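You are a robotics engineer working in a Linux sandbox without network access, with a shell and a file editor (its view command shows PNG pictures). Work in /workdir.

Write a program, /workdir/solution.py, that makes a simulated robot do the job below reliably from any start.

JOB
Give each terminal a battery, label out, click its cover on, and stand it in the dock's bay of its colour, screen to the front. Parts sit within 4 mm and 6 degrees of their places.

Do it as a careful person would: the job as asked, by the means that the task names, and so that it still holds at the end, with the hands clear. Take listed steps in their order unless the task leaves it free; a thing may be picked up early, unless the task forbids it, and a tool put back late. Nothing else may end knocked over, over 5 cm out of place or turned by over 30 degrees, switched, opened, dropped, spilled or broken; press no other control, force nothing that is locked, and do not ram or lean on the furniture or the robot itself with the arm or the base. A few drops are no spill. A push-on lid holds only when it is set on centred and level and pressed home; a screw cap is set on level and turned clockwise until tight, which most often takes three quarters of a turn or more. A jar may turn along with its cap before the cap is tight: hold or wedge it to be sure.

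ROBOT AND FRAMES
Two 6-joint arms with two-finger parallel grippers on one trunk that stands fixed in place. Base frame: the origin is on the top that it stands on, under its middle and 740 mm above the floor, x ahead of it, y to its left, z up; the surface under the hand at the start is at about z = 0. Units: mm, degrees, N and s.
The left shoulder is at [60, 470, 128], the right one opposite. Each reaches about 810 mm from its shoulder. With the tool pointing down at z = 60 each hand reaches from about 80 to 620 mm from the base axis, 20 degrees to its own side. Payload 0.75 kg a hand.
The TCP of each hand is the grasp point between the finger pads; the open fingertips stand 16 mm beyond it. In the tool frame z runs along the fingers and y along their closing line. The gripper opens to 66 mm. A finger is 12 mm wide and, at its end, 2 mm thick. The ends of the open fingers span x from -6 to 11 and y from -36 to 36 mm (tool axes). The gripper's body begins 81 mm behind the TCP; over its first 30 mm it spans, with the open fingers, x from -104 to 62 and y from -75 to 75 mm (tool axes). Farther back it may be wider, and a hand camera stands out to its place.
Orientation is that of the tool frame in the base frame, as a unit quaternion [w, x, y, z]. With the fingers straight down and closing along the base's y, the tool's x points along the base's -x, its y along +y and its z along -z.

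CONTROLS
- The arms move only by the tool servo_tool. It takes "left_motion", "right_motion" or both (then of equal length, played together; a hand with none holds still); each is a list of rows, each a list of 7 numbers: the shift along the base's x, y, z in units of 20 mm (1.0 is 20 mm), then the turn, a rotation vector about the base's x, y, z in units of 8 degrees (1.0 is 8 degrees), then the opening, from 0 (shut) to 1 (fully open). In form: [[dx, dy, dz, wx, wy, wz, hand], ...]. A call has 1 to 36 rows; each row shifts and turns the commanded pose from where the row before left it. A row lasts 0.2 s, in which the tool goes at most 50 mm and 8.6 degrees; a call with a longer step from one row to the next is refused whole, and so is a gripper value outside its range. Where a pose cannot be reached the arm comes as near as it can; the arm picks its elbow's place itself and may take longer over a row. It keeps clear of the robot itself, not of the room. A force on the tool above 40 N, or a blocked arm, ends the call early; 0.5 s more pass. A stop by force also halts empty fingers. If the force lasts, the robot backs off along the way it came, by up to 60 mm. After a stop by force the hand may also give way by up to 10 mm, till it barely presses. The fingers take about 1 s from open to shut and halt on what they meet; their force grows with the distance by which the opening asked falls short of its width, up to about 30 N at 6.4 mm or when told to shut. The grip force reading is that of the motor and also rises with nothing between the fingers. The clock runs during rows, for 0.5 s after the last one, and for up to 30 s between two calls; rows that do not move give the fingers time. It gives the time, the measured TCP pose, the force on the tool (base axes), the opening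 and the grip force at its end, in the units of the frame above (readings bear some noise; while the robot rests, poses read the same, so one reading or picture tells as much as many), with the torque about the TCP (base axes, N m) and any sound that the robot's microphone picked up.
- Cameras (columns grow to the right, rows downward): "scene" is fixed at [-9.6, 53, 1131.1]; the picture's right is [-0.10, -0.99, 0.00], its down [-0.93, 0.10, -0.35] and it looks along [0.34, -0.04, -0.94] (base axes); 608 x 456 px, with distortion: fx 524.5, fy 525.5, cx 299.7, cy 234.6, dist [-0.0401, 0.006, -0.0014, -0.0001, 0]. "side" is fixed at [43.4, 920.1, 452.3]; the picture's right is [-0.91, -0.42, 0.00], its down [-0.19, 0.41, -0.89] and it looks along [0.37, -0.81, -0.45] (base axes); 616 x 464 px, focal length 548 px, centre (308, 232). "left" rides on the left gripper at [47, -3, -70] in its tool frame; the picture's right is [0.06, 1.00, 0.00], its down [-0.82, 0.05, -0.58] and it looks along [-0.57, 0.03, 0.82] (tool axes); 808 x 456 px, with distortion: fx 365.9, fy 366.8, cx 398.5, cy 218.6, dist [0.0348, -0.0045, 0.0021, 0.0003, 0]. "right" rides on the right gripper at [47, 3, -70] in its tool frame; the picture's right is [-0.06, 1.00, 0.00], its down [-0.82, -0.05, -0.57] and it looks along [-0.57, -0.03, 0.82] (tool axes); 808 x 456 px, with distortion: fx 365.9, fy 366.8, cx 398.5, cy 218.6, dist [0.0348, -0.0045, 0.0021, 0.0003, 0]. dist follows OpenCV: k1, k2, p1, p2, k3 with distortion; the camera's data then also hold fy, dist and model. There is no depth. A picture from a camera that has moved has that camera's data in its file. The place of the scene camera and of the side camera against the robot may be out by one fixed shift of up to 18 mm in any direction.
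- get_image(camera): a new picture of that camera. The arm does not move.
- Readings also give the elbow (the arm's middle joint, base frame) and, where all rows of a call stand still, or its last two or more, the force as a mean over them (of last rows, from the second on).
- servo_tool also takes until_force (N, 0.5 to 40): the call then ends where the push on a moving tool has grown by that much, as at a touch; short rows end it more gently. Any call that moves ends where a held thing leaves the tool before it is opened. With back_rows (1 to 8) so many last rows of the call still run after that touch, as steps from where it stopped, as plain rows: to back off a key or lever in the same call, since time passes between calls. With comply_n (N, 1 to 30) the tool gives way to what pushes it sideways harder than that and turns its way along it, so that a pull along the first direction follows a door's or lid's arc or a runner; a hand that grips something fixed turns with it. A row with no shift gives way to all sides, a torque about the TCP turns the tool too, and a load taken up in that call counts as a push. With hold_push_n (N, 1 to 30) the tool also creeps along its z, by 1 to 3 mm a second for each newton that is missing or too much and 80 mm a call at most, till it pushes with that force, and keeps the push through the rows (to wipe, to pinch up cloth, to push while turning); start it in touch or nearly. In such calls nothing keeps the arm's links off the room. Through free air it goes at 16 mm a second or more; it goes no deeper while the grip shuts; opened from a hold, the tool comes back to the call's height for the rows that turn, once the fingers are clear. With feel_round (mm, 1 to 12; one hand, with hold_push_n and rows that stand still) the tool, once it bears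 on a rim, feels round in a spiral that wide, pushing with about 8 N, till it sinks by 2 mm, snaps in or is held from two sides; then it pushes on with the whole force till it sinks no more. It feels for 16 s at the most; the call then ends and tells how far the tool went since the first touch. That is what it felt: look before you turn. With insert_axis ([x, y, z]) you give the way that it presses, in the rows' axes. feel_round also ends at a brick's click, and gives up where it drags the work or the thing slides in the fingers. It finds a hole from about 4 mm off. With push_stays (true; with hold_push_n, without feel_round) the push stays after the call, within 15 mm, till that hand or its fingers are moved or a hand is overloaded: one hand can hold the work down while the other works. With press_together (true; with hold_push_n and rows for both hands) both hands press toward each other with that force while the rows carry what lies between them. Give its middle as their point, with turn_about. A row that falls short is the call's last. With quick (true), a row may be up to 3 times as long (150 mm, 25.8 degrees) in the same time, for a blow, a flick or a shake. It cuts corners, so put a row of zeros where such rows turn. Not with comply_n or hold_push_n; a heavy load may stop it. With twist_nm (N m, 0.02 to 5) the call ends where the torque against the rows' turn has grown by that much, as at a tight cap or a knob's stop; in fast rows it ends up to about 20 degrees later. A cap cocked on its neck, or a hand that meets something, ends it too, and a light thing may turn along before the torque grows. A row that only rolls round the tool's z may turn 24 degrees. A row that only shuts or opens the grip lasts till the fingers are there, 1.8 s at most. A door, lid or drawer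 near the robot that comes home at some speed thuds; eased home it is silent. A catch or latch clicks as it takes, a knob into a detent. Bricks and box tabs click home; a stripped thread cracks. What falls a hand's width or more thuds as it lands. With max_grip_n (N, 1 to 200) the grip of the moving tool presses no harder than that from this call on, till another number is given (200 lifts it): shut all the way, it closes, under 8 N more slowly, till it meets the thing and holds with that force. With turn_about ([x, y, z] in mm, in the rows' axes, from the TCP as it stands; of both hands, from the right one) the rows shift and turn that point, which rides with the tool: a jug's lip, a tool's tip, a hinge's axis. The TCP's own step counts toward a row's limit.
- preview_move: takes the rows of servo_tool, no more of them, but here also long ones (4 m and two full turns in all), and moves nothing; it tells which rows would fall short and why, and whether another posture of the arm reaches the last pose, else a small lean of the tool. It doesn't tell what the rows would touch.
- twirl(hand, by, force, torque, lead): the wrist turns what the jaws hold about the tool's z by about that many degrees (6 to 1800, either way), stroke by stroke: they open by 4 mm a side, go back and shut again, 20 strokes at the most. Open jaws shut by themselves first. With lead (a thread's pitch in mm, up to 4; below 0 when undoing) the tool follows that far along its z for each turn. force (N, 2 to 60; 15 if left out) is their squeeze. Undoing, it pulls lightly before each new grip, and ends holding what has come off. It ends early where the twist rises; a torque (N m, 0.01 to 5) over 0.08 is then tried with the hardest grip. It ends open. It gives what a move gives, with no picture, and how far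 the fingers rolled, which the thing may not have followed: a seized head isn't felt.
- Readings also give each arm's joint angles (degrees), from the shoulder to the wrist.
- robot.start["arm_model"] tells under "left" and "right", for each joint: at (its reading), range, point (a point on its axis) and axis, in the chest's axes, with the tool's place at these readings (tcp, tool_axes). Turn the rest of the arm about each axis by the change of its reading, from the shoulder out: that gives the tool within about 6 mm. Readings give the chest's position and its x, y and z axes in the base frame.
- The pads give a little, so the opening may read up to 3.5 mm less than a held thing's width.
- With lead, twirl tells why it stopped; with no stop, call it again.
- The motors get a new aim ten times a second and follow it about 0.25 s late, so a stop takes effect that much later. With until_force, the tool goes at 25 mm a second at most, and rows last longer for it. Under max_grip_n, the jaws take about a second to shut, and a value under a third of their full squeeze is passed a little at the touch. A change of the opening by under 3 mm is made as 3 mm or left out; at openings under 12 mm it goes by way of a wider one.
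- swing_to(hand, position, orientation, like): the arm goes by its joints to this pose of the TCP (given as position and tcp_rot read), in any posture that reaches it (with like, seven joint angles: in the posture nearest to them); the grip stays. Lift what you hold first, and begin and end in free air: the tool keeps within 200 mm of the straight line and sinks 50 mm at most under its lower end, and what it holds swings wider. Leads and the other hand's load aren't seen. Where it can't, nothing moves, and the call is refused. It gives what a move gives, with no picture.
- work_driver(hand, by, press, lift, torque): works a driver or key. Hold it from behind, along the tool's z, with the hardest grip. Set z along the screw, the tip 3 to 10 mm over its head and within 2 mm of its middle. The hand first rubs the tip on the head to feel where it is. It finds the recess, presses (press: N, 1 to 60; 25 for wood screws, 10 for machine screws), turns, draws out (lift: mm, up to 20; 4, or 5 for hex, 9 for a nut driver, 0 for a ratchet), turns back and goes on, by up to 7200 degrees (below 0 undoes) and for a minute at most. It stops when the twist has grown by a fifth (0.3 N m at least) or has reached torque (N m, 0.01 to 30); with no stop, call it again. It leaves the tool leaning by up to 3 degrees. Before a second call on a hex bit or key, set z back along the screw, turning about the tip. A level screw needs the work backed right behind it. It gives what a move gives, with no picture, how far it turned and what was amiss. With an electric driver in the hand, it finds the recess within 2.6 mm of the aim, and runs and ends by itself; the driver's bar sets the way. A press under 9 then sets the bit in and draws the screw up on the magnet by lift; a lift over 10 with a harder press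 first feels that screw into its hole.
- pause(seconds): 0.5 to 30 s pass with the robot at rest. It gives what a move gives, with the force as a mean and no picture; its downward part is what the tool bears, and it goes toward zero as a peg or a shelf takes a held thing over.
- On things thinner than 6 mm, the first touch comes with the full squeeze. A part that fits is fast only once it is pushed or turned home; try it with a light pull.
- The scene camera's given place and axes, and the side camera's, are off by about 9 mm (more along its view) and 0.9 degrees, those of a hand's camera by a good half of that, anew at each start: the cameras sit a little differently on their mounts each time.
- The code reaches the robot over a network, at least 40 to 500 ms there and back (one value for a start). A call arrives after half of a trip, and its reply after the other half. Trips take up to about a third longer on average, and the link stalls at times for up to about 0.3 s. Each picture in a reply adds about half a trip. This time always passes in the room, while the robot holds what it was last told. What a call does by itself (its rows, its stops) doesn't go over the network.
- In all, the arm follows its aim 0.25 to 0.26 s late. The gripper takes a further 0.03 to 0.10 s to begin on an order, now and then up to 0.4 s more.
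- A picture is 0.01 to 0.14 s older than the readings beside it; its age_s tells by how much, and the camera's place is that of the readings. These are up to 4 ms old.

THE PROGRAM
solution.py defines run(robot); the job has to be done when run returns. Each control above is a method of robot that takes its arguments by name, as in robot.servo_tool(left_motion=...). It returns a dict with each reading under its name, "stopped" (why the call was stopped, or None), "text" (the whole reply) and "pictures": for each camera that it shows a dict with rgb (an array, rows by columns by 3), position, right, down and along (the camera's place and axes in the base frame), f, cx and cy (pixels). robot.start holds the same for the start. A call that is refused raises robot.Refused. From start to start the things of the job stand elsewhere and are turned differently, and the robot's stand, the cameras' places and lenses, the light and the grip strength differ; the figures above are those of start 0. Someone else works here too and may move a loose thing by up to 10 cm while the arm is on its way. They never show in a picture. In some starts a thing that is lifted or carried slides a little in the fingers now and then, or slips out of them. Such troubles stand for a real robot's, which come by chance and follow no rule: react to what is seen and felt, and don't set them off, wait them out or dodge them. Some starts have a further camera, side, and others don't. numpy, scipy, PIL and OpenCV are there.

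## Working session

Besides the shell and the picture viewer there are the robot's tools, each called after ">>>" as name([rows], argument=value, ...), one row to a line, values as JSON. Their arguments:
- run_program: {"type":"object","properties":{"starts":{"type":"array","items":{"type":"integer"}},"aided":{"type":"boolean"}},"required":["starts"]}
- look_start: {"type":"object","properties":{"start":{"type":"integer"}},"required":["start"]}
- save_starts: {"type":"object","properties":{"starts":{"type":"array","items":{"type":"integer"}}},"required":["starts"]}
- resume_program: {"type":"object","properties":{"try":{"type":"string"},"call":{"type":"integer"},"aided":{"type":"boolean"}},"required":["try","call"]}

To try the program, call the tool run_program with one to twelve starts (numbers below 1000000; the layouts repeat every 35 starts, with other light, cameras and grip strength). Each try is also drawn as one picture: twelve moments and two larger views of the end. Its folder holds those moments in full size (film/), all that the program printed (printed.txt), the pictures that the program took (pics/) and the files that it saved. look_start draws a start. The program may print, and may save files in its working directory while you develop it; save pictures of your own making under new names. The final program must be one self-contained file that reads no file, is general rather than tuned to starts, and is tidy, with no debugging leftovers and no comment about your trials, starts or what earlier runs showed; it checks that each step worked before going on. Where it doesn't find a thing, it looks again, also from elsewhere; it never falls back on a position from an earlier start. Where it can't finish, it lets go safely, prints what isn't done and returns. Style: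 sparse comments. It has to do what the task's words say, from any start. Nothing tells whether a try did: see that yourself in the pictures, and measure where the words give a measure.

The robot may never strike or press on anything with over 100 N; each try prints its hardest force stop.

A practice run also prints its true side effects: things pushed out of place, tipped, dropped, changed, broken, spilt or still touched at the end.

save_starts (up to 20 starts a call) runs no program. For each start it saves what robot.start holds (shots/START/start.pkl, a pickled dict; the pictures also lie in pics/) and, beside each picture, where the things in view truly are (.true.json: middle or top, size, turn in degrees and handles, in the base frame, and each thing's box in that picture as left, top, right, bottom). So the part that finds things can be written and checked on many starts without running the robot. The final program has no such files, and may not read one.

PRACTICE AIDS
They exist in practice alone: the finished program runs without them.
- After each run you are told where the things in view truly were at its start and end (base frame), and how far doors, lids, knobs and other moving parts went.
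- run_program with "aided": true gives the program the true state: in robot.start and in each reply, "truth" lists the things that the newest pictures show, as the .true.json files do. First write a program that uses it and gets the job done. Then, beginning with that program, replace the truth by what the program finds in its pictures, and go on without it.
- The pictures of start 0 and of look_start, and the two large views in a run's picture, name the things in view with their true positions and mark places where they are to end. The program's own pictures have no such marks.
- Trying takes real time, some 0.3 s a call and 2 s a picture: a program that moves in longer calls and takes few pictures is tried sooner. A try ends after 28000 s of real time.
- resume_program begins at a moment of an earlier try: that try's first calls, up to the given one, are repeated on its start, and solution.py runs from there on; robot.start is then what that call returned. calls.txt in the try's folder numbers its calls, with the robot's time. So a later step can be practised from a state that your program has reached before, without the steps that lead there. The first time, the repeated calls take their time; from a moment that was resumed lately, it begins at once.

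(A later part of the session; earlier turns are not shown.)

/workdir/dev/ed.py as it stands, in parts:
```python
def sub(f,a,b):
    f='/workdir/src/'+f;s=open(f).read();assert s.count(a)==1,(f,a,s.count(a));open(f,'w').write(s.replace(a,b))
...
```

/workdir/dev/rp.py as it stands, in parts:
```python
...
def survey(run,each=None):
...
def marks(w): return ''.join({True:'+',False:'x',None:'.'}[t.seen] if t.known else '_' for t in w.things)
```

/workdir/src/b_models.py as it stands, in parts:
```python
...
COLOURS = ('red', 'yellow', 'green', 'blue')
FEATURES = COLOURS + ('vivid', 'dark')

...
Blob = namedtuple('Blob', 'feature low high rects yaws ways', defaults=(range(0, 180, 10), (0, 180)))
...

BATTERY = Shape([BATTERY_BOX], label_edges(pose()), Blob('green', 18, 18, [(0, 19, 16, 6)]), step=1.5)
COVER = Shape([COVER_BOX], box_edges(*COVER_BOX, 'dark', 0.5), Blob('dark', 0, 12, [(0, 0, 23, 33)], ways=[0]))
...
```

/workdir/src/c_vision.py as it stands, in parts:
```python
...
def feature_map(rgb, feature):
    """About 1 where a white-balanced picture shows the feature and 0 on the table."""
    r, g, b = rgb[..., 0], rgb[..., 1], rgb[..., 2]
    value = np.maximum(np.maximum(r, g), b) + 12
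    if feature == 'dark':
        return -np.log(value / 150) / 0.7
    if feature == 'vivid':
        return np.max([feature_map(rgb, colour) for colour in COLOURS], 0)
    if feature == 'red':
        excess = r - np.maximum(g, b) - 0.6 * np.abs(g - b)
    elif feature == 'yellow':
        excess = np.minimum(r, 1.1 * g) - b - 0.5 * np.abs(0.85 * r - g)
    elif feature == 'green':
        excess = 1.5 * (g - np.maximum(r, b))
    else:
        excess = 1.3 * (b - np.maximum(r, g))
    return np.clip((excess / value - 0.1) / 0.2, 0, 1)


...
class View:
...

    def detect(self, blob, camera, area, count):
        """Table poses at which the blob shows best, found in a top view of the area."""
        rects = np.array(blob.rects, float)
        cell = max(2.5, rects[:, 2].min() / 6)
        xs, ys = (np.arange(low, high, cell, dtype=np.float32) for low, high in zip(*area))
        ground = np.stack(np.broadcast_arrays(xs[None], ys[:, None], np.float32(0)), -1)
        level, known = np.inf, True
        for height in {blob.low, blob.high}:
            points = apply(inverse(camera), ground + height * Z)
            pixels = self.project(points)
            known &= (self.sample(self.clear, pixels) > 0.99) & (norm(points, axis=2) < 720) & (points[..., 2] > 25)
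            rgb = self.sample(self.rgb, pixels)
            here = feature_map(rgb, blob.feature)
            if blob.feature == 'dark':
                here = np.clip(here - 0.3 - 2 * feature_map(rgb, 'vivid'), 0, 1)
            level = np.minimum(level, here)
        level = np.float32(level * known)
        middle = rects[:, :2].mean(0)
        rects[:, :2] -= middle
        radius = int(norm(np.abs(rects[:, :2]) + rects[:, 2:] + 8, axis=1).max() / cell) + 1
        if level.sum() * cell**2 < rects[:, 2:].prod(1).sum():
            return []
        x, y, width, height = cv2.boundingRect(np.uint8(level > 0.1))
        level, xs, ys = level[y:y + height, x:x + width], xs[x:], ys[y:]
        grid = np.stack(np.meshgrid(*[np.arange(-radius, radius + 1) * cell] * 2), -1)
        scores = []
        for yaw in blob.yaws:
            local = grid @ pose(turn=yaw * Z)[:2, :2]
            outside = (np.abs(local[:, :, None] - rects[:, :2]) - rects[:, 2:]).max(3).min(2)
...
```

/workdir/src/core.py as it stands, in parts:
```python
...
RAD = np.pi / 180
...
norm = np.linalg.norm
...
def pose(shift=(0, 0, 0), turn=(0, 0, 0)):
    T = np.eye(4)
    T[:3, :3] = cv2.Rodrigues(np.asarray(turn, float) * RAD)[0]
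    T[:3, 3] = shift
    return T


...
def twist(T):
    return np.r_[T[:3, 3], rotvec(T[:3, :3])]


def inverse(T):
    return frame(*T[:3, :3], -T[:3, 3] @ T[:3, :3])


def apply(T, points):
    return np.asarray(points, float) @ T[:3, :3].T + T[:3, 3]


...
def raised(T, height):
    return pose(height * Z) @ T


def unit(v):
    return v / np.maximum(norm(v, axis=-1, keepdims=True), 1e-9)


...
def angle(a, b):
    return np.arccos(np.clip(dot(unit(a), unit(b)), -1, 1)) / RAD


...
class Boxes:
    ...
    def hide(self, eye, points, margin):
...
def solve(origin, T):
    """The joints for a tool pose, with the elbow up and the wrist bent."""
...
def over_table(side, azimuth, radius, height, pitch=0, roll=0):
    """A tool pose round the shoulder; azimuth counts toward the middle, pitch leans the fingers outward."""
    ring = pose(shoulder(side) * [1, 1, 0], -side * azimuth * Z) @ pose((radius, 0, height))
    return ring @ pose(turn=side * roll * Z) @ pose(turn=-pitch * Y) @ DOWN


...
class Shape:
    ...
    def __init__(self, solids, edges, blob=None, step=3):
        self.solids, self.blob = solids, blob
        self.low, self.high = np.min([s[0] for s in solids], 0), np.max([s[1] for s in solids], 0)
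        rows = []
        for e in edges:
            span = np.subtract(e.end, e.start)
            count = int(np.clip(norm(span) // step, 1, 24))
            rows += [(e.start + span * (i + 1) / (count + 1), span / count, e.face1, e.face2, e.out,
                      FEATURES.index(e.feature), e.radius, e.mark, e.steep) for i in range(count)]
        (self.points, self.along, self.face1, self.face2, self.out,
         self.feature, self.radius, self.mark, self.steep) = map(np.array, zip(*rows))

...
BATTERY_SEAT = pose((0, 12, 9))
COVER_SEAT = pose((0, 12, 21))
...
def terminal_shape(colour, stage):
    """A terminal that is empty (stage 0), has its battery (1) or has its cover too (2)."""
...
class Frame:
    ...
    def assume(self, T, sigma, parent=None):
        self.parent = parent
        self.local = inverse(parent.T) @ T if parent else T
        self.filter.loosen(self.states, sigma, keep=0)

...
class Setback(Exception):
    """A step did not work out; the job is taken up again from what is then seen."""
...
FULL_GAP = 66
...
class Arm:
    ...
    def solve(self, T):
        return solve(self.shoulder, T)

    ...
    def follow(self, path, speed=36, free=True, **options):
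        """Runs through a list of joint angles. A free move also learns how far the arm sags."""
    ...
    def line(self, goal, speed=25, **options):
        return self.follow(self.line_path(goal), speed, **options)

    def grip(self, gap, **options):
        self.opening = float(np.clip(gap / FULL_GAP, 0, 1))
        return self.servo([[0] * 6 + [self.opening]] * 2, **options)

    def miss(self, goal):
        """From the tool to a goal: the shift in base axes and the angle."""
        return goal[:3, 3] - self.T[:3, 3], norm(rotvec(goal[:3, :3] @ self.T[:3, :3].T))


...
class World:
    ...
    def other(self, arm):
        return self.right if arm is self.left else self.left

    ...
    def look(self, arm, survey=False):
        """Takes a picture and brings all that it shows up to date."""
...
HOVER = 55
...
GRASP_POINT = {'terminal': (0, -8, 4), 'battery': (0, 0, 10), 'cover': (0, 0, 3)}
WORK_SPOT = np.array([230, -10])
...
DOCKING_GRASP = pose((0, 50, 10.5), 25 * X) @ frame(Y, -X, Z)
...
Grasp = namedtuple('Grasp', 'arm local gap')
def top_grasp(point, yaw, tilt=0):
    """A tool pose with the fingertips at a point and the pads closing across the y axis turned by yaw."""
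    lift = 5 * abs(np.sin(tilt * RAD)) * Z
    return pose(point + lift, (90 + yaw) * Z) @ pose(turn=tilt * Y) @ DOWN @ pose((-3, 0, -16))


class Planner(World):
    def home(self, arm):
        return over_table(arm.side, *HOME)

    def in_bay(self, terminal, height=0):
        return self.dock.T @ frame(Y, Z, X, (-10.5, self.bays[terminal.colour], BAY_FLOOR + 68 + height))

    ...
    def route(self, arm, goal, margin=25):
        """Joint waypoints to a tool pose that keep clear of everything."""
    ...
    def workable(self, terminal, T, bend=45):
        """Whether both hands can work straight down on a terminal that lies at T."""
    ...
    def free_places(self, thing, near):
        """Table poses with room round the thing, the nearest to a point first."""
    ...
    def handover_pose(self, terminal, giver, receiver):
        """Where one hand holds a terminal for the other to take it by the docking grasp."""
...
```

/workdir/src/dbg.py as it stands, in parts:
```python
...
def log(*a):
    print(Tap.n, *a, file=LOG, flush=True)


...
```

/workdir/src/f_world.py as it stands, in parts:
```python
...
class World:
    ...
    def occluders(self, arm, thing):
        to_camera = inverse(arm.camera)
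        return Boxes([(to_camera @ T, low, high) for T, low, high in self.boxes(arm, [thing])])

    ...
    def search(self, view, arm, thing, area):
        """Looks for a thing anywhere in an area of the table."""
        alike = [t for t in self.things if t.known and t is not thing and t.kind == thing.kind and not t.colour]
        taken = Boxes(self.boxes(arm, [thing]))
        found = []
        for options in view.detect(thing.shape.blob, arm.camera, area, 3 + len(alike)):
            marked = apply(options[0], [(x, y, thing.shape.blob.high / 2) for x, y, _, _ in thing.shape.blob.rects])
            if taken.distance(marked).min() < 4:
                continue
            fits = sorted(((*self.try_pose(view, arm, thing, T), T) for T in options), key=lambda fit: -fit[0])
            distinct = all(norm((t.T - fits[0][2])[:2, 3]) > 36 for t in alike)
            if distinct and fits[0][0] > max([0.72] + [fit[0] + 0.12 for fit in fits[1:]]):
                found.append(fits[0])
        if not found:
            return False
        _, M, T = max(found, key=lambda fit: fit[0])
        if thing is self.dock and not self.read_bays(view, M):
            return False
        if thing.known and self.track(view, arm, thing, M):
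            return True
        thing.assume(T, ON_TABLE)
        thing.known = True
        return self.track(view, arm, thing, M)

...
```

```bash
cd /workdir/src; cat g_plan.py h_job.py dbg.py x_survey.py; cat ../dev/ed.py ../dev/rp.py ../dev/draw.py
```

```text
# ---------------------------------------------------------------- planning

HOME = (20, 260, 250)
HOVER = 55
# The height of the fingertips over a thing's underside, and how far from its middle it is taken.
GRASP_POINT = {'terminal': (0, -8, 4), 'battery': (0, 0, 10), 'cover': (0, 0, 3)}
WORK_SPOT = np.array([230, -10])
# The grip that stands a terminal in the dock: near its top end, from the screen side, the camera uppermost.
DOCKING_GRASP = pose((0, 50, 10.5), 25 * X) @ frame(Y, -X, Z)
FOREARM = np.outer(np.linspace(0, 340, 7), X)

# A grasp: the arm, the tool's pose in the thing's frame and the opening on the way in.
Grasp = namedtuple('Grasp', 'arm local gap')


def top_grasp(point, yaw, tilt=0):
    """A tool pose with the fingertips at a point and the pads closing across the y axis turned by yaw."""
    lift = 5 * abs(np.sin(tilt * RAD)) * Z
    return pose(point + lift, (90 + yaw) * Z) @ pose(turn=tilt * Y) @ DOWN @ pose((-3, 0, -16))


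class Planner(World):
    def home(self, arm):
        return over_table(arm.side, *HOME)

    def in_bay(self, terminal, height=0):
        return self.dock.T @ frame(Y, Z, X, (-10.5, self.bays[terminal.colour], BAY_FLOOR + 68 + height))

    def load_points(self, thing, local):
        return apply(local, np.vstack([box_points(low, high, 25) for low, high in thing.shape.solids]))

    def clearance(self, arm, joints, boxes, points, floor=0):
        """The least distance from an arm and its load to the boxes and to the table."""
        frames = chain(arm.shoulder, joints)
        points = apply(frames[-1], points)
        return min(boxes.distance(points).min(), points[:, 2].min() + floor,
                   boxes.distance(apply(frames[2], FOREARM)).min() - 40)

    def room(self, arm, poses, boxes, points):
        """The least clearance at these tool poses near the table; below 0 if one is out of reach."""
        joints = [arm.solve(T) for T in poses]
        if min(map(joint_margin, joints)) < 0:
            return -1
        return min(self.clearance(arm, q, boxes, points, floor=12) for q in joints)

    def fixed_boxes(self, arm, without=()):
        """The obstacles of an arm once the other one is out of the way."""
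        return self.boxes(arm, without)[len(arm.boxes()):]

    def route(self, arm, goal, margin=25):
        """Joint waypoints to a tool pose that keep clear of everything."""
        boxes = Boxes(self.boxes(arm, [arm.held]))
        points = tool_points(arm.gap)
        if arm.held:
            points = np.vstack([points, self.load_points(arm.held, arm.held.local)])
        start, end = arm.joints, arm.solve(goal)
        if joint_margin(end) < -3:
            raise Setback(f'the {arm.name} arm cannot reach its goal')
        ends = [self.clearance(arm, q, boxes, points) for q in (start, end)]

        def shortfall(route):
            steps = [np.linspace(a, b, int(np.abs(b - a).max() / 4) + 2) for a, b in zip([start] + route, route)]
            worst = 0
            for q in np.vstack(steps):
                wanted = min(margin, *(0.8 * room - 1 + 0.7 * np.abs(q - at).max() for room, at in zip(ends, (start, end))))
                worst = max(worst, wanted - self.clearance(arm, q, boxes, points))
                if worst >= best[0]:
                    break
            return worst

        def over(T, height):
            return np.clip(arm.solve(raised(T, max(height - T[2, 3], 0))), JOINT_LOW + [0, 0, 8, 0, 0, 0], JOINT_HIGH)

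        routes = [[]] + [[over(arm.T, z), over(goal, z)] for z in (120, 170, 230, 290, 360)]
        for via in product((20, 45, 70), (260, 200), (250, 340)):
            middle = arm.solve(over_table(arm.side, *via))
            middle[5] = (start[5] + end[5]) / 2
            routes += [[middle], [over(arm.T, via[2]), middle, over(goal, via[2])]]
        best = np.inf, None
        for route in routes:
            best = min(best, (shortfall(route + [end]), route + [end]), key=lambda option: option[0])
            if best[0] <= 0:
                break
        if best[0] > 0.7 * margin:
            raise Setback(f'no free way for the {arm.name} arm')
        return best[1]

    def grasps(self, thing, arms, T=None, then=lambda grasp: [], extra=()):
        """Ways to take a thing at the pose T, the handiest first; `then` gives its later tool poses."""
        T = thing.T if T is None else T
        width = thing.shape.high[0] - thing.shape.low[0]
        for wanted, spare, tilts in ((7, 16, (0,)), (5, 10, (0, 12, -12, 24, -24)), (1.5, 7, (0, 12, -12, 24, -24, 34, -34))):
            for arm in arms:
                boxes = Boxes(self.fixed_boxes(arm, [thing]) + list(extra))
                for tilt in tilts:
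                    options = [Grasp(arm, top_grasp(GRASP_POINT[thing.kind], yaw, tilt), min(width + spare, FULL_GAP))
                               for yaw in (0, 180)]
                    for grasp in sorted(options, key=lambda g: abs(arm.solve(T @ g.local)[5])):
                        poses = [T @ grasp.local] + then(grasp)
                        poses += [raised(P, HOVER) for P in poses]
                        if self.room(arm, poses, boxes, tool_points(grasp.gap)) > wanted:
                            yield grasp

    def grasp(self, thing, arms, **options):
        return next(self.grasps(thing, arms, **options), None)

    def workable(self, terminal, T, bend=45):
        """Whether both hands can work straight down on a terminal that lies at T."""
        for arm in self.arms:
            boxes = Boxes(self.fixed_boxes(arm, [terminal, arm.held, self.other(arm).held]))
            for yaw in (0, 180):
                tools = [T @ top_grasp(GRASP_POINT['terminal'], yaw), T @ top_grasp((0, 12, 22), yaw)]
                joints = [arm.solve(raised(tool, HOVER)) for tool in tools]
                if min(q[2] for q in joints) < bend or max(abs(q[5]) for q in joints) > 160:
                    return False
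                if self.room(arm, tools, boxes, tool_points(FULL_GAP)) < 6:
                    return False
        return True

    def free_places(self, thing, near):
        """Table poses with room round the thing, the nearest to a point first."""
        boxes = Boxes(self.fixed_boxes(self.left, [t for t in self.things if t is thing or t.parent]))
        points = self.load_points(thing, pose())
        spots = sorted(product(range(110, 420, 20), range(-330, 340, 20)), key=lambda spot: norm(spot - near))
        for (x, y), yaw in product(spots, (90, -90, 60, -120, 120, -60, 30, -150, 150, -30, 0, 180)):
            T = pose((x, y, 0), yaw * Z)
            if boxes.distance(apply(T, points)).min() > 22:
                yield T

    def handover_pose(self, terminal, giver, receiver):
        """Where one hand holds a terminal for the other to take it by the docking grasp."""
        side = receiver.side
        docking = receiver.solve(self.in_bay(terminal, 60) @ DOCKING_GRASP)
        options = []
        for x, y, z, yaw, roll in product((160, 210, 260), (-50, 0, 50), (170, 210, 250, 300), (15, 30, 45, 60), (0, 30, 60)):
            T = pose((x, y, z), side * yaw * Z) @ frame(X, Z, -Y) @ pose(turn=(90 - 90 * side) * Y) @ pose(turn=side * roll * Z)
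            give = giver.solve(T @ inverse(terminal.local))
            take = [receiver.solve(T @ DOCKING_GRASP @ pose(-back * Z)) for back in (0, 80)]
            if all(joint_margin(q) > 6 and q[4] > 25 and q[2] > 40 for q in take + [give]):
                cost = np.abs(take[0] - docking)[3:].max() + 0.3 * np.abs(give - giver.joints)[3:].max() + 0.3 * z
                options.append((cost, T))
        boxes = Boxes(self.fixed_boxes(giver, [terminal]))
        points = tool_points(FULL_GAP)
        for _, T in sorted(options, key=lambda option: option[0]):
            tools = (giver, T @ inverse(terminal.local)), (receiver, T @ DOCKING_GRASP)
            if all(self.clearance(arm, arm.solve(tool @ pose(-back * Z)), boxes, points) > 25
                   for arm, tool in tools for back in (0, 80)):
                return T
        raise Setback('no place to hand the terminal over')


# ---------------------------------------------------------------- the job

# Views of the table, as arguments of over_table.
DOCK_VIEWS = ((48, 310, 290, -8, 0), (62, 300, 290, -5, -30), (35, 300, 310, -5, 35), (50, 260, 330, 10, 0))
TABLE_VIEWS = ((45, 220, 280, -20, 0), (60, 280, 280, -20, -45), (60, 280, 280, -20, -90), (30, 280, 280, -20, 0),
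               (15, 340, 280, -20, 45), (0, 220, 280, 15, 90), (75, 220, 280, 15, -90), (75, 220, 280, 0, -45))


class Job(Planner):
    def travel(self, arm, goal):
        self.check(arm, arm.follow(self.route(arm, goal)))

    def slide(self, arm, goal, **options):
        self.check(arm, arm.line(goal, **options))

    def check(self, arm, stopped):
        if stopped:
            raise Setback(f'the {arm.name} arm was stopped: {stopped}')

    def park(self, arm):
        if norm(arm.miss(self.home(arm))[0]) > 30:
            self.travel(arm, self.home(arm))

    def survey(self):
        for arm in self.arms:
            self.park(arm)
        for arm in self.arms:
            for view in DOCK_VIEWS:
                self.travel(arm, over_table(arm.side, *view))
                self.look(arm, survey=True)
                if arm.has_seen_dock:
                    break
            self.park(arm)
        for i, view in enumerate(TABLE_VIEWS):
            for arm in self.arms:
                self.travel(arm, over_table(arm.side, *view))
                self.look(arm, survey=True)


def run(robot):
    Job(robot).survey()


# ================================================================ dev harness
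import pickle, sys, time, traceback
sys.path.insert(0, '/workdir/dev')
from draw import overlay
np.set_printoptions(precision=1, suppress=True, linewidth=200)
_C = type('C', (), dict(inverse=staticmethod(inverse)))
LOG = open('log.txt', 'w')


def log(*a):
    print(Tap.n, *a, file=LOG, flush=True)


class Tap:
    n = 0

    def __init__(s, robot):
        s.robot, s.start, s.Refused, s.record = robot, robot.start, robot.Refused, open('calls.pkl', 'wb')
        pickle.dump(s.start, s.record)
        s.truth = s.start.get('truth')

    def __getattr__(s, name):
        def call(**k):
            r = getattr(s.robot, name)(**k)
            Tap.n += 1
            s.truth = r.get('truth', s.truth)
            pickle.dump((name, k, {a: b for a, b in r.items() if a != 'text'}), s.record)
            s.record.flush()
            if r.get('stopped') or any('sound' in a or 'heard' in a for a in r):
                log('REPLY', r.get('stopped'), {a: b for a, b in r.items() if 'sound' in a or 'heard' in a})
            return r
        return call


def snapshot(w):
    r = w.robot
    w.robot = w.left.robot = w.right.robot = None
    import io
    b = io.BytesIO()
    pickle.dump({'P': w.filter.P.astype(np.float32), 'bays': w.bays,
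                 'arms': [{k: v for k, v in vars(a).items() if k not in ('filter', 'eye', 'held', 'reply', 'frames')} | {'eye': a.eye.local, 'held': w.things.index(a.held) if a.held else None} for a in w.arms],
                 'things': [{k: v for k, v in vars(t).items() if k not in ('filter', 'shape', 'parent')} | {'parent': t.parent and t.parent.name} for t in w.things]}, b)
    w.robot = w.left.robot = w.right.robot = r
    open(f'{Tap.n + 1:04d}.state', 'wb').write(b.getvalue())


_look = World.look


def look(self, arm, *a, **k):
    snapshot(self)
    t0 = time.process_time()
    view = _look(self, arm, *a, **k)
    log('look', arm.name[0], ''.join({True: '+', False: 'x', None: '.'}[t.seen] if t.known else '_' for t in self.things), '%.1fs' % (time.process_time() - t0))
    cv2.imwrite(f'{Tap.n:04d}.jpg', overlay(_C, self, arm, view), [cv2.IMWRITE_JPEG_QUALITY, 85])
    return view


World.look = look
_init = Setback.__init__
Setback.__init__ = lambda s, m: (log('SETBACK', m), _init(s, m))[1]
_run = run


def run(robot):
    t0 = time.time()
    try:
        (main if 'main' in globals() else _run)(Tap(robot))
    except Exception:
        print(traceback.format_exc()[-700:])
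    print('calls', Tap.n, 'wall %.0f cpu %.0f' % (time.time() - t0, time.process_time()))


def main(robot):
    j = Job(robot)
    j.survey()
    print(''.join('+' if t.known else '_' for t in j.things), twist(j.dock.T)[[0, 1, 5]])
def sub(f,a,b):
    f='/workdir/src/'+f;s=open(f).read();assert s.count(a)==1,(f,a,s.count(a));open(f,'w').write(s.replace(a,b))
def between(f,a,b,new):
    """replace from marker a up to (not including) marker b"""
    f='/workdir/src/'+f;s=open(f).read();assert s.count(a)==1,(f,a,s.count(a));i=s.index(a);j=s.index(b,i+1) if b else len(s);open(f,'w').write(s[:i]+new+s[j:])
import sys,pickle,time,os;sys.path[:0]=['/workdir/src','/workdir/dev']
import core as C,numpy as np,cv2
from draw import overlay
np.set_printoptions(precision=1,suppress=True,linewidth=200)
class Fake:
    def get_image(s,camera): return s.next
def calls(run):
    f=open(f'/workdir/runs/{run}/calls.pkl','rb');out=[('start',{},pickle.load(f))]
    while True:
        try: out.append(pickle.load(f))
        except EOFError: return out
def restore(w,path):
    s=pickle.load(open(path,'rb'));w.filter.P=s['P'].astype(float);w.bays=s['bays']
    for a,d in zip(w.arms,s['arms']):
        a.eye.local=d.pop('eye');h=d.pop('held');d.pop('robot',0);vars(a).update(d);a.held=None if h is None else w.things[h];a.correct(0)
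    for t,d in zip(w.things,s['things']):
        p=d.pop('parent');vars(t).update(d);t.parent=p and getattr(w,p)
        if t.kind=='terminal': t.shape=C.terminal_shape(t.colour,min(t.stage,2))
def at(run,n,L=None):
    """world just before picture call n, the arm"""
    L=L or calls(run);r=Fake();r.start=L[0][2];w=C.Job(r);restore(w,f'/workdir/runs/{run}/{n:04d}.state');r.next=L[n][2]
    return w,getattr(w,L[n][1]['camera'])
def survey(run,each=None):
    L=calls(run);r=Fake();r.start=L[0][2];w=C.Job(r)
    for n,(name,k,rep) in enumerate(L):
        if name=='servo_tool':
            for a in w.arms: a.read(rep)
        elif name=='get_image':
            r.next=rep;w.n=n;arm=getattr(w,k['camera']);v=w.look(arm,survey=True)
            if each: each(w,arm,v,n)
    return w
def marks(w): return ''.join({True:'+',False:'x',None:'.'}[t.seen] if t.known else '_' for t in w.things)
import cv2,numpy as np
def overlay(C,w,arm,view):
    im=np.clip(view.rgb,0,255).astype(np.uint8)[...,::-1].copy()
    cs,_=cv2.findContours((view.clear<.5).astype(np.uint8),cv2.RETR_LIST,cv2.CHAIN_APPROX_SIMPLE);cv2.drawContours(im,cs,-1,(200,120,0),1)
    for t in w.things:
        if not t.known: continue
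        M=C.inverse(arm.camera)@t.T
        if np.linalg.norm(M[:3,3])>750: continue
        px=view.edge_points(t.shape,M,w.occluders(arm,t))[2]
        col=(0,255,0) if t.seen else (255,0,255) if t.seen is None else (0,0,255)
        for p in px: cv2.circle(im,tuple((p*8).astype(int)),7,col,-1,cv2.LINE_AA,3)
    return im
```

```bash
cd /workdir; cat src/build.sh; ls dev runs tmp | head -120; ls runs/010_start0; cat runs/010_start0/log.txt; cat runs/010_start0/printed.txt | head -30
```

```text
#!/bin/bash
# build.sh [extra files...]: core.py = all parts; solution.py = core + extras
cd /workdir/src; cat [a-h]_*.py > core.py; cat core.py "$@" > ../solution.py
dev:
__pycache__
ba0.py
ba1.py
c0.py
draw.py
ed.py
f0.py
fing.py
plot.py
r0.py
rp.py
t_model.py
t_off.py
v0.py
x0.py
x1.py

runs:
002_start1
004_start0
005_start0
006_start0
006_start3
007_start0
007_start1
007_start7
008_start1
009_start2
010_start0
010_start1
010_start22
010_start7

tmp:
007_start0.pkl
007_start0b.pkl
007_start0bb.pkl
007_start1.pkl
007_start1b.pkl
007_start1bb.pkl
007_start7.pkl
007_start7b.pkl
007_start7bb.pkl
a.png
b.png
m.png
m0.png
m1.png
m2.png
mont.py
o_0_00.jpg
o_0_01.jpg
o_0_02.jpg
o_0_03.jpg
o_0_04.jpg
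o_0_05.jpg
o_0_06.jpg
o_0_07.jpg
o_0_08.jpg
o_0_09.jpg
o_0_10.jpg
o_0_11.jpg
o_0_12.jpg
o_0_13.jpg
o_0_14.jpg
o_0_15.jpg
o_0_16.jpg
o_0_17.jpg
o_0_18.jpg
o_0_19.jpg
o_0_20.jpg
o_0_21.jpg
o_0_22.jpg
o_0_23.jpg
o_0_24.jpg
o_0_25.jpg
o_0_26.jpg
o_0_27.jpg
o_0_28.jpg
o_0_29.jpg
o_0_30.jpg
o_0_31.jpg
o_0_32.jpg
o_0_33.jpg
o_0_34.jpg
o_0_35.jpg
o_0_36.jpg
o_0_37.jpg
o_0_38.jpg
o_0_39.jpg
o_0_40.jpg
o_0_41.jpg
o_0_42.jpg
o_0_43.jpg
o_0_44.jpg
o_0_45.jpg
o_0_46.jpg
o_0_47.jpg
o_0_48.jpg
o_0_49.jpg
o_0_50.jpg
o_0_51.jpg
o_0_52.jpg
o_0_53.jpg
o_0_54.jpg
o_0_55.jpg
o_0_56.jpg
o_0_57.jpg
o_0_58.jpg
o_0_59.jpg
o_1_00.jpg
o_1_01.jpg
o_1_02.jpg
o_1_03.jpg
o_1_04.jpg
o_1_05.jpg
o_1_06.jpg
o_1_07.jpg
o_1_08.jpg
0004.jpg
0004.state
0007.jpg
0007.state
0010.jpg
0010.state
0012.jpg
0012.state
0014.jpg
0014.state
0016.jpg
0016.state
0018.jpg
0018.state
0020.jpg
0020.state
0022.jpg
0022.state
0024.jpg
0024.state
0026.jpg
0026.state
0028.jpg
0028.state
0030.jpg
0030.state
0032.jpg
0032.state
0034.jpg
0034.state
0036.jpg
0036.state
0038.jpg
0038.state
0040.jpg
0040.state
calls.pkl
calls.txt
film
film.png
log.txt
pics
printed.txt
solution.py
4 look l ++_++____++__ 1.2s
7 look r +._+.____+++_ 0.8s
10 look l +++++____+.._ 0.4s
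12 look r +....+___++++ 0.4s
14 look l ++.++.___+... 0.2s
16 look r +..+.+___++.. 0.3s
18 look l ++.+..___+... 0.2s
20 look r ...+.++__+... 0.3s
22 look l +++++..__.... 0.2s
24 look r +....+++_.+++ 0.2s
26 look l +++.+..._.... 0.1s
28 look r +......+_.+++ 0.1s
30 look l ........_.... 0.1s
32 look r ........_...+ 0.1s
34 look l ........_.... 0.1s
36 look r ........_.... 0.1s
38 look l ...+...._+... 0.1s
40 look r ......+._+... 0.2s
++++++++_++++ [503.2 -17.2  -0.7]
calls 40 wall 110 cpu 8
```

View /workdir/start0/pics/000_scene.png

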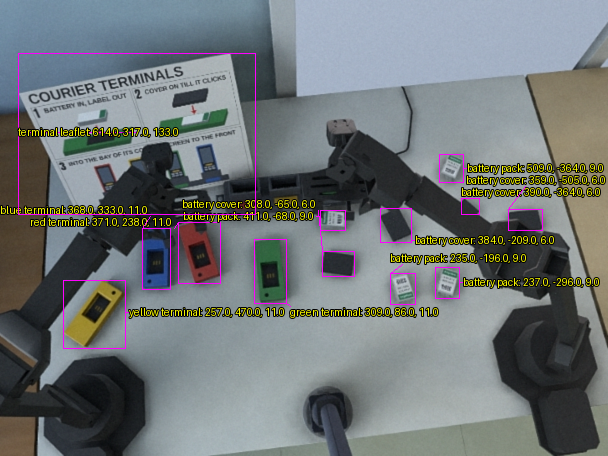

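View /workdir/start0/pics/000_side.png

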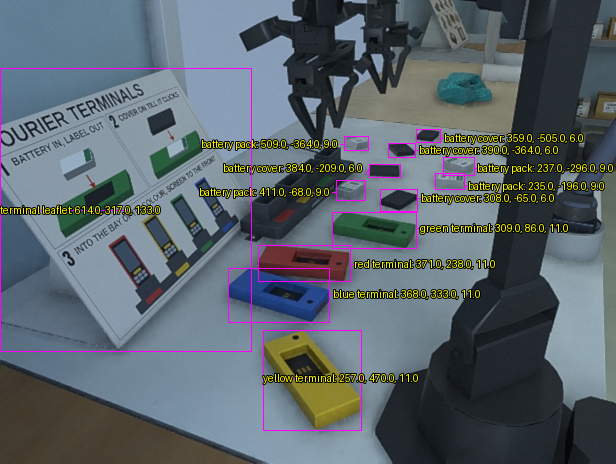

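```bash
cd /workdir; export PYTHONPATH=/workdir/dev; python3 - <<'E'
from ed import *
sub('b_models.py',"FEATURES = COLOURS + ('vivid', 'dark')","FEATURES = COLOURS + ('vivid', 'dark', 'band')")
sub('b_models.py',"Blob('green', 18, 18,","Blob('band', 18, 18,")
sub('c_vision.py',"""    else:
        excess = 1.3 * (b - np.maximum(r, g))""","""    elif feature == 'band':
        excess = 1.3 * (g - r) - 3 * np.maximum(b - g, 0)
    else:
        excess = 1.3 * (b - np.maximum(r, g))""")
sub('c_vision.py',"def detect(self, blob, camera, area, count):","def detect(self, blob, camera, area, occluders, count=4):")
sub('c_vision.py',"""        level = np.float32(level * known)
""","""        level = np.float32(level * known)
        shown = level > 0.05
        if shown.any():
            level[shown] *= ~occluders.hide(np.zeros(3), apply(inverse(camera), ground[shown] + blob.high * Z), 2)
""")
sub('f_world.py',"view.detect(thing.shape.blob, arm.camera, area, 3 + len(alike))","view.detect(thing.shape.blob, arm.camera, area, self.occluders(arm, thing))")
E
src/build.sh; cat > tmp/t1.py <<'E'
from rp import *
for run in ['010_start0','010_start1','010_start7','010_start22']:
    t=time.process_time()
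    w=survey(run,lambda w,a,v,n:print(marks(w),end=' ') if n<26 else None);print('\n',marks(w),time.process_time()-t)
E
python3 tmp/t1.py
```

```text
Traceback (most recent call last):
  File "/workdir/tmp/t1.py", line 1, in <module>
    from rp import *
  File "/workdir/dev/rp.py", line 2, in <module>
    import core as C,numpy as np,cv2
  File "/workdir/src/core.py", line 9, in <module>
    import cv2
ModuleNotFoundError: No module named 'cv2'
```

```bash
cd /workdir; cat > src/h_job.py <<'E'
# ---------------------------------------------------------------- skills

# Views of the table, as arguments of over_table.
DOCK_VIEWS = ((48, 310, 290, -8, 0), (62, 300, 290, -5, -30), (35, 300, 310, -5, 35), (50, 260, 330, 10, 0))
TABLE_VIEWS = ((45, 220, 280, -20, 0), (60, 280, 280, -20, -45), (60, 280, 280, -20, -90), (30, 280, 280, -20, 0),
               (15, 340, 280, -20, 45), (75, 220, 280, 0, -45), (0, 220, 280, 15, 90))


class Skills(Planner):
    def check(self, arm, stopped):
        if stopped:
            raise Setback(f'the {arm.name} arm was stopped: {stopped}')

    def travel(self, arm, goal):
        self.check(arm, arm.follow(self.route(arm, goal)))

    def slide(self, arm, goal, **options):
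        self.check(arm, arm.line(goal, **options))

    def park(self, arm):
        if norm(arm.miss(self.home(arm))[0]) > 30:
            self.travel(arm, self.home(arm))

    def confirm(self, arm, *things):
        self.look(arm)
        for thing in things:
            if not thing.seen:
                raise Setback(f'the {thing.name} is not where it was')

    def align(self, arm, goal, things, tolerance, axis=Z):
        """Goes to the tool pose goal() until the pictures agree to within the tolerance across the axis."""
        def error():
            shift, turn = arm.miss(goal())
            return max(norm(np.cross(shift, axis)), 0.5 * abs(shift @ axis), 0.6 * turn)

        for _ in range(5):
            for _ in range(4):
                self.slide(arm, goal(), speed=15)
                log('  settle', *arm.miss(goal()))
                if error() < tolerance:
                    break
            self.confirm(arm, *things)
            log('  align', *arm.miss(goal()))
            if error() > 15:
                raise Setback(f'the {things[0].name} has moved')
            if error() < 1.3 * tolerance:
                return

    def clasp(self, arm, thing):
        """Shuts the fingers on a thing, which centres it between them."""
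        self.check(arm, arm.grip(0)['stopped'])
        log('clasp', thing.name, arm.gap)
        if not -4.5 < arm.gap - thing.shape.width < 2:
            raise Setback(f'the grip on the {thing.name} failed')
        local = inverse(arm.T) @ thing.T
        local = pose(turn=np.cross(local[:3, 0], Y) * np.sign(local[1, 0]) / RAD) @ local
        local[1, 3] = 0
        thing.assume(arm.T @ local, (0.4, 1, 1, 1, 0.5, 0.5), arm)
        arm.held = thing

    def release(self, arm, T, sigma, spare=10):
        thing, arm.held = arm.held, None
        thing.assume(T, sigma)
        self.check(arm, arm.grip(thing.shape.width + spare)['stopped'])

    def pick(self, thing, grasp):
        arm = grasp.arm
        log('pick', thing.name, arm.name, twist(thing.T), twist(grasp.local))
        self.park(self.other(arm))
        arm.opening = grasp.gap / FULL_GAP
        self.travel(arm, raised(thing.T @ grasp.local, HOVER))
        planned = thing.T
        self.confirm(arm, thing)
        if norm((thing.T - planned)[:3, 3]) > 20 or angle(thing.T[:3, 0], planned[:3, 0]) > 10:
            raise Setback(f'the {thing.name} has moved')
        clear = thing.shape.high[2] - GRASP_POINT[thing.kind][2] + 6
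        self.align(arm, lambda: raised(thing.T @ grasp.local, clear), [thing], 1.5)
        self.align(arm, lambda: thing.T @ grasp.local, [thing], 1)
        self.clasp(arm, thing)
        self.slide(arm, raised(arm.T, 35))
        self.confirm(arm, thing)
        log('held', twist(thing.local @ grasp.local))

    def put_down(self, arm, T):
        thing = arm.held
        log('put', thing.name, twist(T))
        self.travel(arm, raised(T, 35) @ inverse(thing.local))
        self.confirm(arm, thing)
        self.align(arm, lambda: raised(T, 4) @ inverse(thing.local), [thing], 3)
        self.slide(arm, raised(T, -0.5) @ inverse(thing.local), speed=5, free=False)
        self.release(arm, flattened(thing.T), (2, 2, 0.3, 0.2, 0.2, 2))
        self.slide(arm, raised(arm.T, HOVER))
        self.confirm(arm, thing)

    def seat_battery(self, arm, terminal):
        battery = arm.held

        def over(height):
            return lambda: raised(terminal.T @ BATTERY_SEAT, height) @ inverse(battery.local)

        self.travel(arm, over(50)())
        self.confirm(arm, terminal, battery)
        self.align(arm, over(22), [terminal, battery], 1)
        self.align(arm, over(15), [terminal, battery], 0.4)
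        self.slide(arm, over(8)(), speed=5, free=False)
        log('in', *arm.miss(over(8)()))
        self.confirm(arm, terminal, battery)
        log('in', *arm.miss(over(8)()))
        self.slide(arm, over(3)(), speed=5, free=False)
        log('in', *arm.miss(over(3)()))
        self.confirm(arm, terminal, battery)
        log('in', *arm.miss(over(3)()))
        self.release(arm, terminal.T @ BATTERY_SEAT, (1.5, 1.5, 3, 4, 4, 3))
        self.slide(arm, raised(arm.T, 30))
        self.confirm(arm, terminal, battery)
        log('seated', twist(inverse(terminal.T @ BATTERY_SEAT) @ battery.T))
        self.merge(terminal, battery)

    def merge(self, terminal, part):
        self.things.remove(part)
        terminal.stage += 1
        terminal.shape = terminal_shape(terminal.colour, terminal.stage)

    def click_cover(self, arm, terminal):
        cover = arm.held
        seat = COVER_SEAT @ pose(turn=180 * Z * ((inverse(terminal.T) @ cover.T)[0, 0] < 0))

        def over(height):
            return lambda: raised(terminal.T @ seat, height) @ inverse(cover.local)

        self.travel(arm, over(40)())
        self.confirm(arm, terminal, cover)
        self.align(arm, over(15), [terminal, cover], 1)
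        self.align(arm, over(8), [terminal, cover], 0.5)
        for depth in (3, 0, -2, -4, -6, -8, -10):
            self.slide(arm, over(depth)(), speed=5, free=False)
            self.look(arm)
            log('press', depth, twist(inverse(terminal.T @ seat) @ cover.T), arm.reply[f'{arm.name}_contact_force'], twist(cover.local), arm.reply['text'][-100:])
        self.slide(arm, over(0)(), speed=5, free=False)
        self.release(arm, terminal.T @ seat, (1.5, 1.5, 2, 3, 3, 3))
        self.slide(arm, raised(arm.T, 30))
        self.confirm(arm, terminal, cover)
        log('covered', twist(inverse(terminal.T @ seat) @ cover.T))
        self.merge(terminal, cover)

    def hand_over(self, giver, receiver):
        terminal = giver.held
        T = self.handover_pose(terminal, giver, receiver)
        log('handover', twist(T))
        self.travel(giver, T @ inverse(terminal.local))
        self.confirm(giver, terminal)
        receiver.opening = 1.0

        def behind(distance):
            return lambda: terminal.T @ DOCKING_GRASP @ pose(-distance * Z)

        self.travel(receiver, behind(80)())
        self.confirm(receiver, terminal)
        self.align(receiver, behind(40), [terminal], 1.5, receiver.T[:3, 2])
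        self.align(receiver, behind(0), [terminal], 1, receiver.T[:3, 2])
        self.clasp(receiver, terminal)
        giver.held = None
        self.check(giver, giver.grip(FULL_GAP)['stopped'])
        self.slide(giver, giver.T @ pose(-70 * Z))
        self.confirm(receiver, terminal)
        log('held', twist(terminal.local @ DOCKING_GRASP))

    def stand_in_bay(self, arm):
        terminal = arm.held

        def over(height):
            return lambda: self.in_bay(terminal, height) @ inverse(terminal.local)

        self.park(self.other(arm))
        self.travel(arm, over(65)())
        self.confirm(arm, self.dock, terminal)
        self.align(arm, over(45), [self.dock, terminal], 1.5)
        self.align(arm, over(35), [self.dock, terminal], 0.7)
        for height in (26, 15, 4, 0):
            self.slide(arm, over(height)(), speed=6, free=False)
            self.look(arm)
            log('bay', height, twist(inverse(self.in_bay(terminal)) @ terminal.T), arm.reply[f'{arm.name}_contact_force'])
        self.release(arm, self.in_bay(terminal), (1, 2, 1, 1.5, 1.5, 1.5))
        self.slide(arm, arm.T @ pose(-70 * Z))
        self.confirm(arm, self.dock, terminal)
        log('docked', twist(inverse(self.in_bay(terminal)) @ terminal.T))
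        terminal.stage = 3


# ---------------------------------------------------------------- the job

class Job(Skills):
    def survey(self):
        for arm in self.arms:
            self.park(arm)
        for arm in self.arms:
            for view in DOCK_VIEWS:
                self.travel(arm, over_table(arm.side, *view))
                self.look(arm, survey=True)
                if arm.has_seen_dock:
                    break
            self.park(arm)
        for i, view in enumerate(TABLE_VIEWS):
            if i >= 4 and all(thing.known for thing in self.things):
                break
            for arm in self.arms:
                self.travel(arm, over_table(arm.side, *view))
                self.look(arm, survey=True)

    def relocate(self, terminal):
        for T in self.free_places(terminal, WORK_SPOT):
            if self.workable(terminal, T):
                grasp = self.grasp(terminal, self.arms, then=lambda grasp: [T @ grasp.local])
                if grasp:
                    self.pick(terminal, grasp)
                    return self.put_down(grasp.arm, T)
        raise Setback(f'no place to work on the {terminal.name}')

    def fit_part(self, terminal):
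        kind, seat, fit = (('battery', BATTERY_SEAT, self.seat_battery), ('cover', COVER_SEAT, self.click_cover))[terminal.stage]
        parts = [t for t in self.things if t.kind == kind and t.known]
        for part in sorted(parts, key=lambda t: norm((t.T - self.dock.T)[:2, 3])):
            grasp = self.grasp(part, self.arms[::-1], then=lambda grasp: [raised(terminal.T @ seat, 5) @ grasp.local])
            if grasp:
                self.pick(part, grasp)
                return fit(grasp.arm, terminal)
        raise Setback(f'no {kind} within reach')

    def deliver(self, terminal):
        receiver = self.left if self.bays[terminal.colour] > 0 else self.right
        giver = self.other(receiver)
        self.pick(terminal, Grasp(giver, top_grasp(GRASP_POINT['terminal'], 180), FULL_GAP))
        self.hand_over(giver, receiver)
        self.stand_in_bay(receiver)

    def finish(self, terminal):
        if not self.workable(terminal, terminal.T):
            self.relocate(terminal)
        while terminal.stage < 2:
            self.fit_part(terminal)
        self.deliver(terminal)


def run(robot):
    Job(robot).survey()
E
./py - <<'E'
from ed import *
sub('a_geometry.py',"def unit(v):","""def flattened(T):
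    return pose(T[:3, 3] * [1, 1, 0], np.arctan2(T[1, 0], T[0, 0]) / RAD * Z)


def unit(v):""")
sub('b_models.py',"        rows = []\n","        self.width = self.high[0] - self.low[0]\n        rows = []\n")
sub('g_plan.py',"        width = thing.shape.high[0] - thing.shape.low[0]\n","")
sub('g_plan.py',"min(width + spare, FULL_GAP)","min(thing.shape.width + spare, FULL_GAP)")
E
src/build.sh; cat > tmp/t2.py <<'E'
from rp import *
from core import *
w=survey('010_start0')
for t in w.things: print(t.name,twist(t.T)[[0,1,2,5]])
for a in w.arms: print(a.name, a.errors)
for t in w.terminals:
    print(t.name,w.workable(t,t.T))
    rec=w.left if w.bays[t.colour]>0 else w.right; giv=w.other(rec)
    g=top_grasp(GRASP_POINT['terminal'],180);print('tool x in terminal frame',g[:3,0])
    t.local=inverse(g);t.parent=giv;giv.held=t
    T=w.handover_pose(t,giv,rec);print(T[:3,3],'z',T[:3,2],'y',T[:3,1],giv.solve(T@g),rec.solve(T@DOCKING_GRASP),rec.solve(w.in_bay(t,60)@DOCKING_GRASP),rec.solve(w.in_bay(t,0)@DOCKING_GRASP))
    t.parent=None;giv.held=None;t.local=pose((900,0,0))
E
./py tmp/t2.py
```

```text
dock [502.7 -15.4   0.2  -0.6]
red terminal [381.6 236.1   0.  102.4]
yellow terminal [ 268.9  469.    -0.  -128. ]
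green terminal [317.8  83.9  -0.   89.6]
blue terminal [378.8 331.5  -0.   87.1]
battery [418.3 -70.7   0.  -12.7]
battery [ 513.2 -367.8    0.  -123.8]
battery [ 240.5 -196.5   -0.    97.3]
battery [ 240.8 -295.7   -0.  -116.1]
cover [315.3 -66.6  -0.1 164.1]
cover [ 389.1 -211.1   -0.1  106.3]
cover [ 393.3 -366.5    0.    36.3]
cover [ 360.3 -507.3    0.    -2.9]
left [ 0.3  0.3 -0.7 -2.7 -3.  -0.2 -0.   0.   0.  -0.  -0.   0.  -1.   4.1 -0. ]
right [-1.9 -0.3 -0.2  3.7 -0.8  0.8 -0.  -0.  -0.1  0.  -0.   0.  -1.  -3.4 -0.5]
red terminal False
tool x in terminal frame [0. 1. 0.]
[160.  50. 170.] z [ 0.7 -0.7  0. ] y [0. 0. 1.] [55.1 33.2 95.4 96.4 82.1 51. ] [-93.7  -5.1 120.3  79.4  43.9  78.9] [-53.2  20.   90.   73.9  48.5  84.7] [-53.2  24.8  94.9  82.6  46.5  71.8]
yellow terminal False
tool x in terminal frame [0. 1. 0.]
[160.  50. 170.] z [ 0.7 -0.7  0. ] y [0. 0. 1.] [55.1 33.2 95.4 96.4 82.1 51. ] [-93.7  -5.1 120.3  79.4  43.9  78.9] [-59.3  34.7  65.7  66.9  57.3  93.6] [-59.3  38.1  71.4  72.8  54.1  83.2]
green terminal False
tool x in terminal frame [0. 1. 0.]
[160. -50. 170.] z [0.7 0.7 0. ] y [0. 0. 1.] [-55.2  33.3  95.3 -96.4  82.1 -51. ] [ 93.7  -5.3 120.4 -79.3  43.9 -79. ] [ 57.7  29.5  74.4 -69.1  55.7 -89.7] [ 57.7  33.5  79.7 -75.4  52.9 -78.9]
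blue terminal False
tool x in terminal frame [0. 1. 0.]
[160. -50. 170.] z [0.7 0.7 0. ] y [0. 0. 1.] [-55.2  33.3  95.3 -96.4  82.1 -51. ] [ 93.7  -5.3 120.4 -79.3  43.9 -79. ] [ 51.2  15.8  96.4 -75.8  47.3 -82.1] [ 51.2  21.  101.2 -85.2  45.7 -68.5]
```

```bash
cd /workdir; cat > src/x_one.py <<'E'


def main(robot):
    j = Job(robot)
    j.survey()
    print(''.join('+' if t.known else '_' for t in j.things))
    t = min(j.terminals, key=lambda t: norm(t.T[:2, 3] - WORK_SPOT))
    j.finish(t)
E
src/build.sh dbg.py x_one.py
```

```text
(no output)
```

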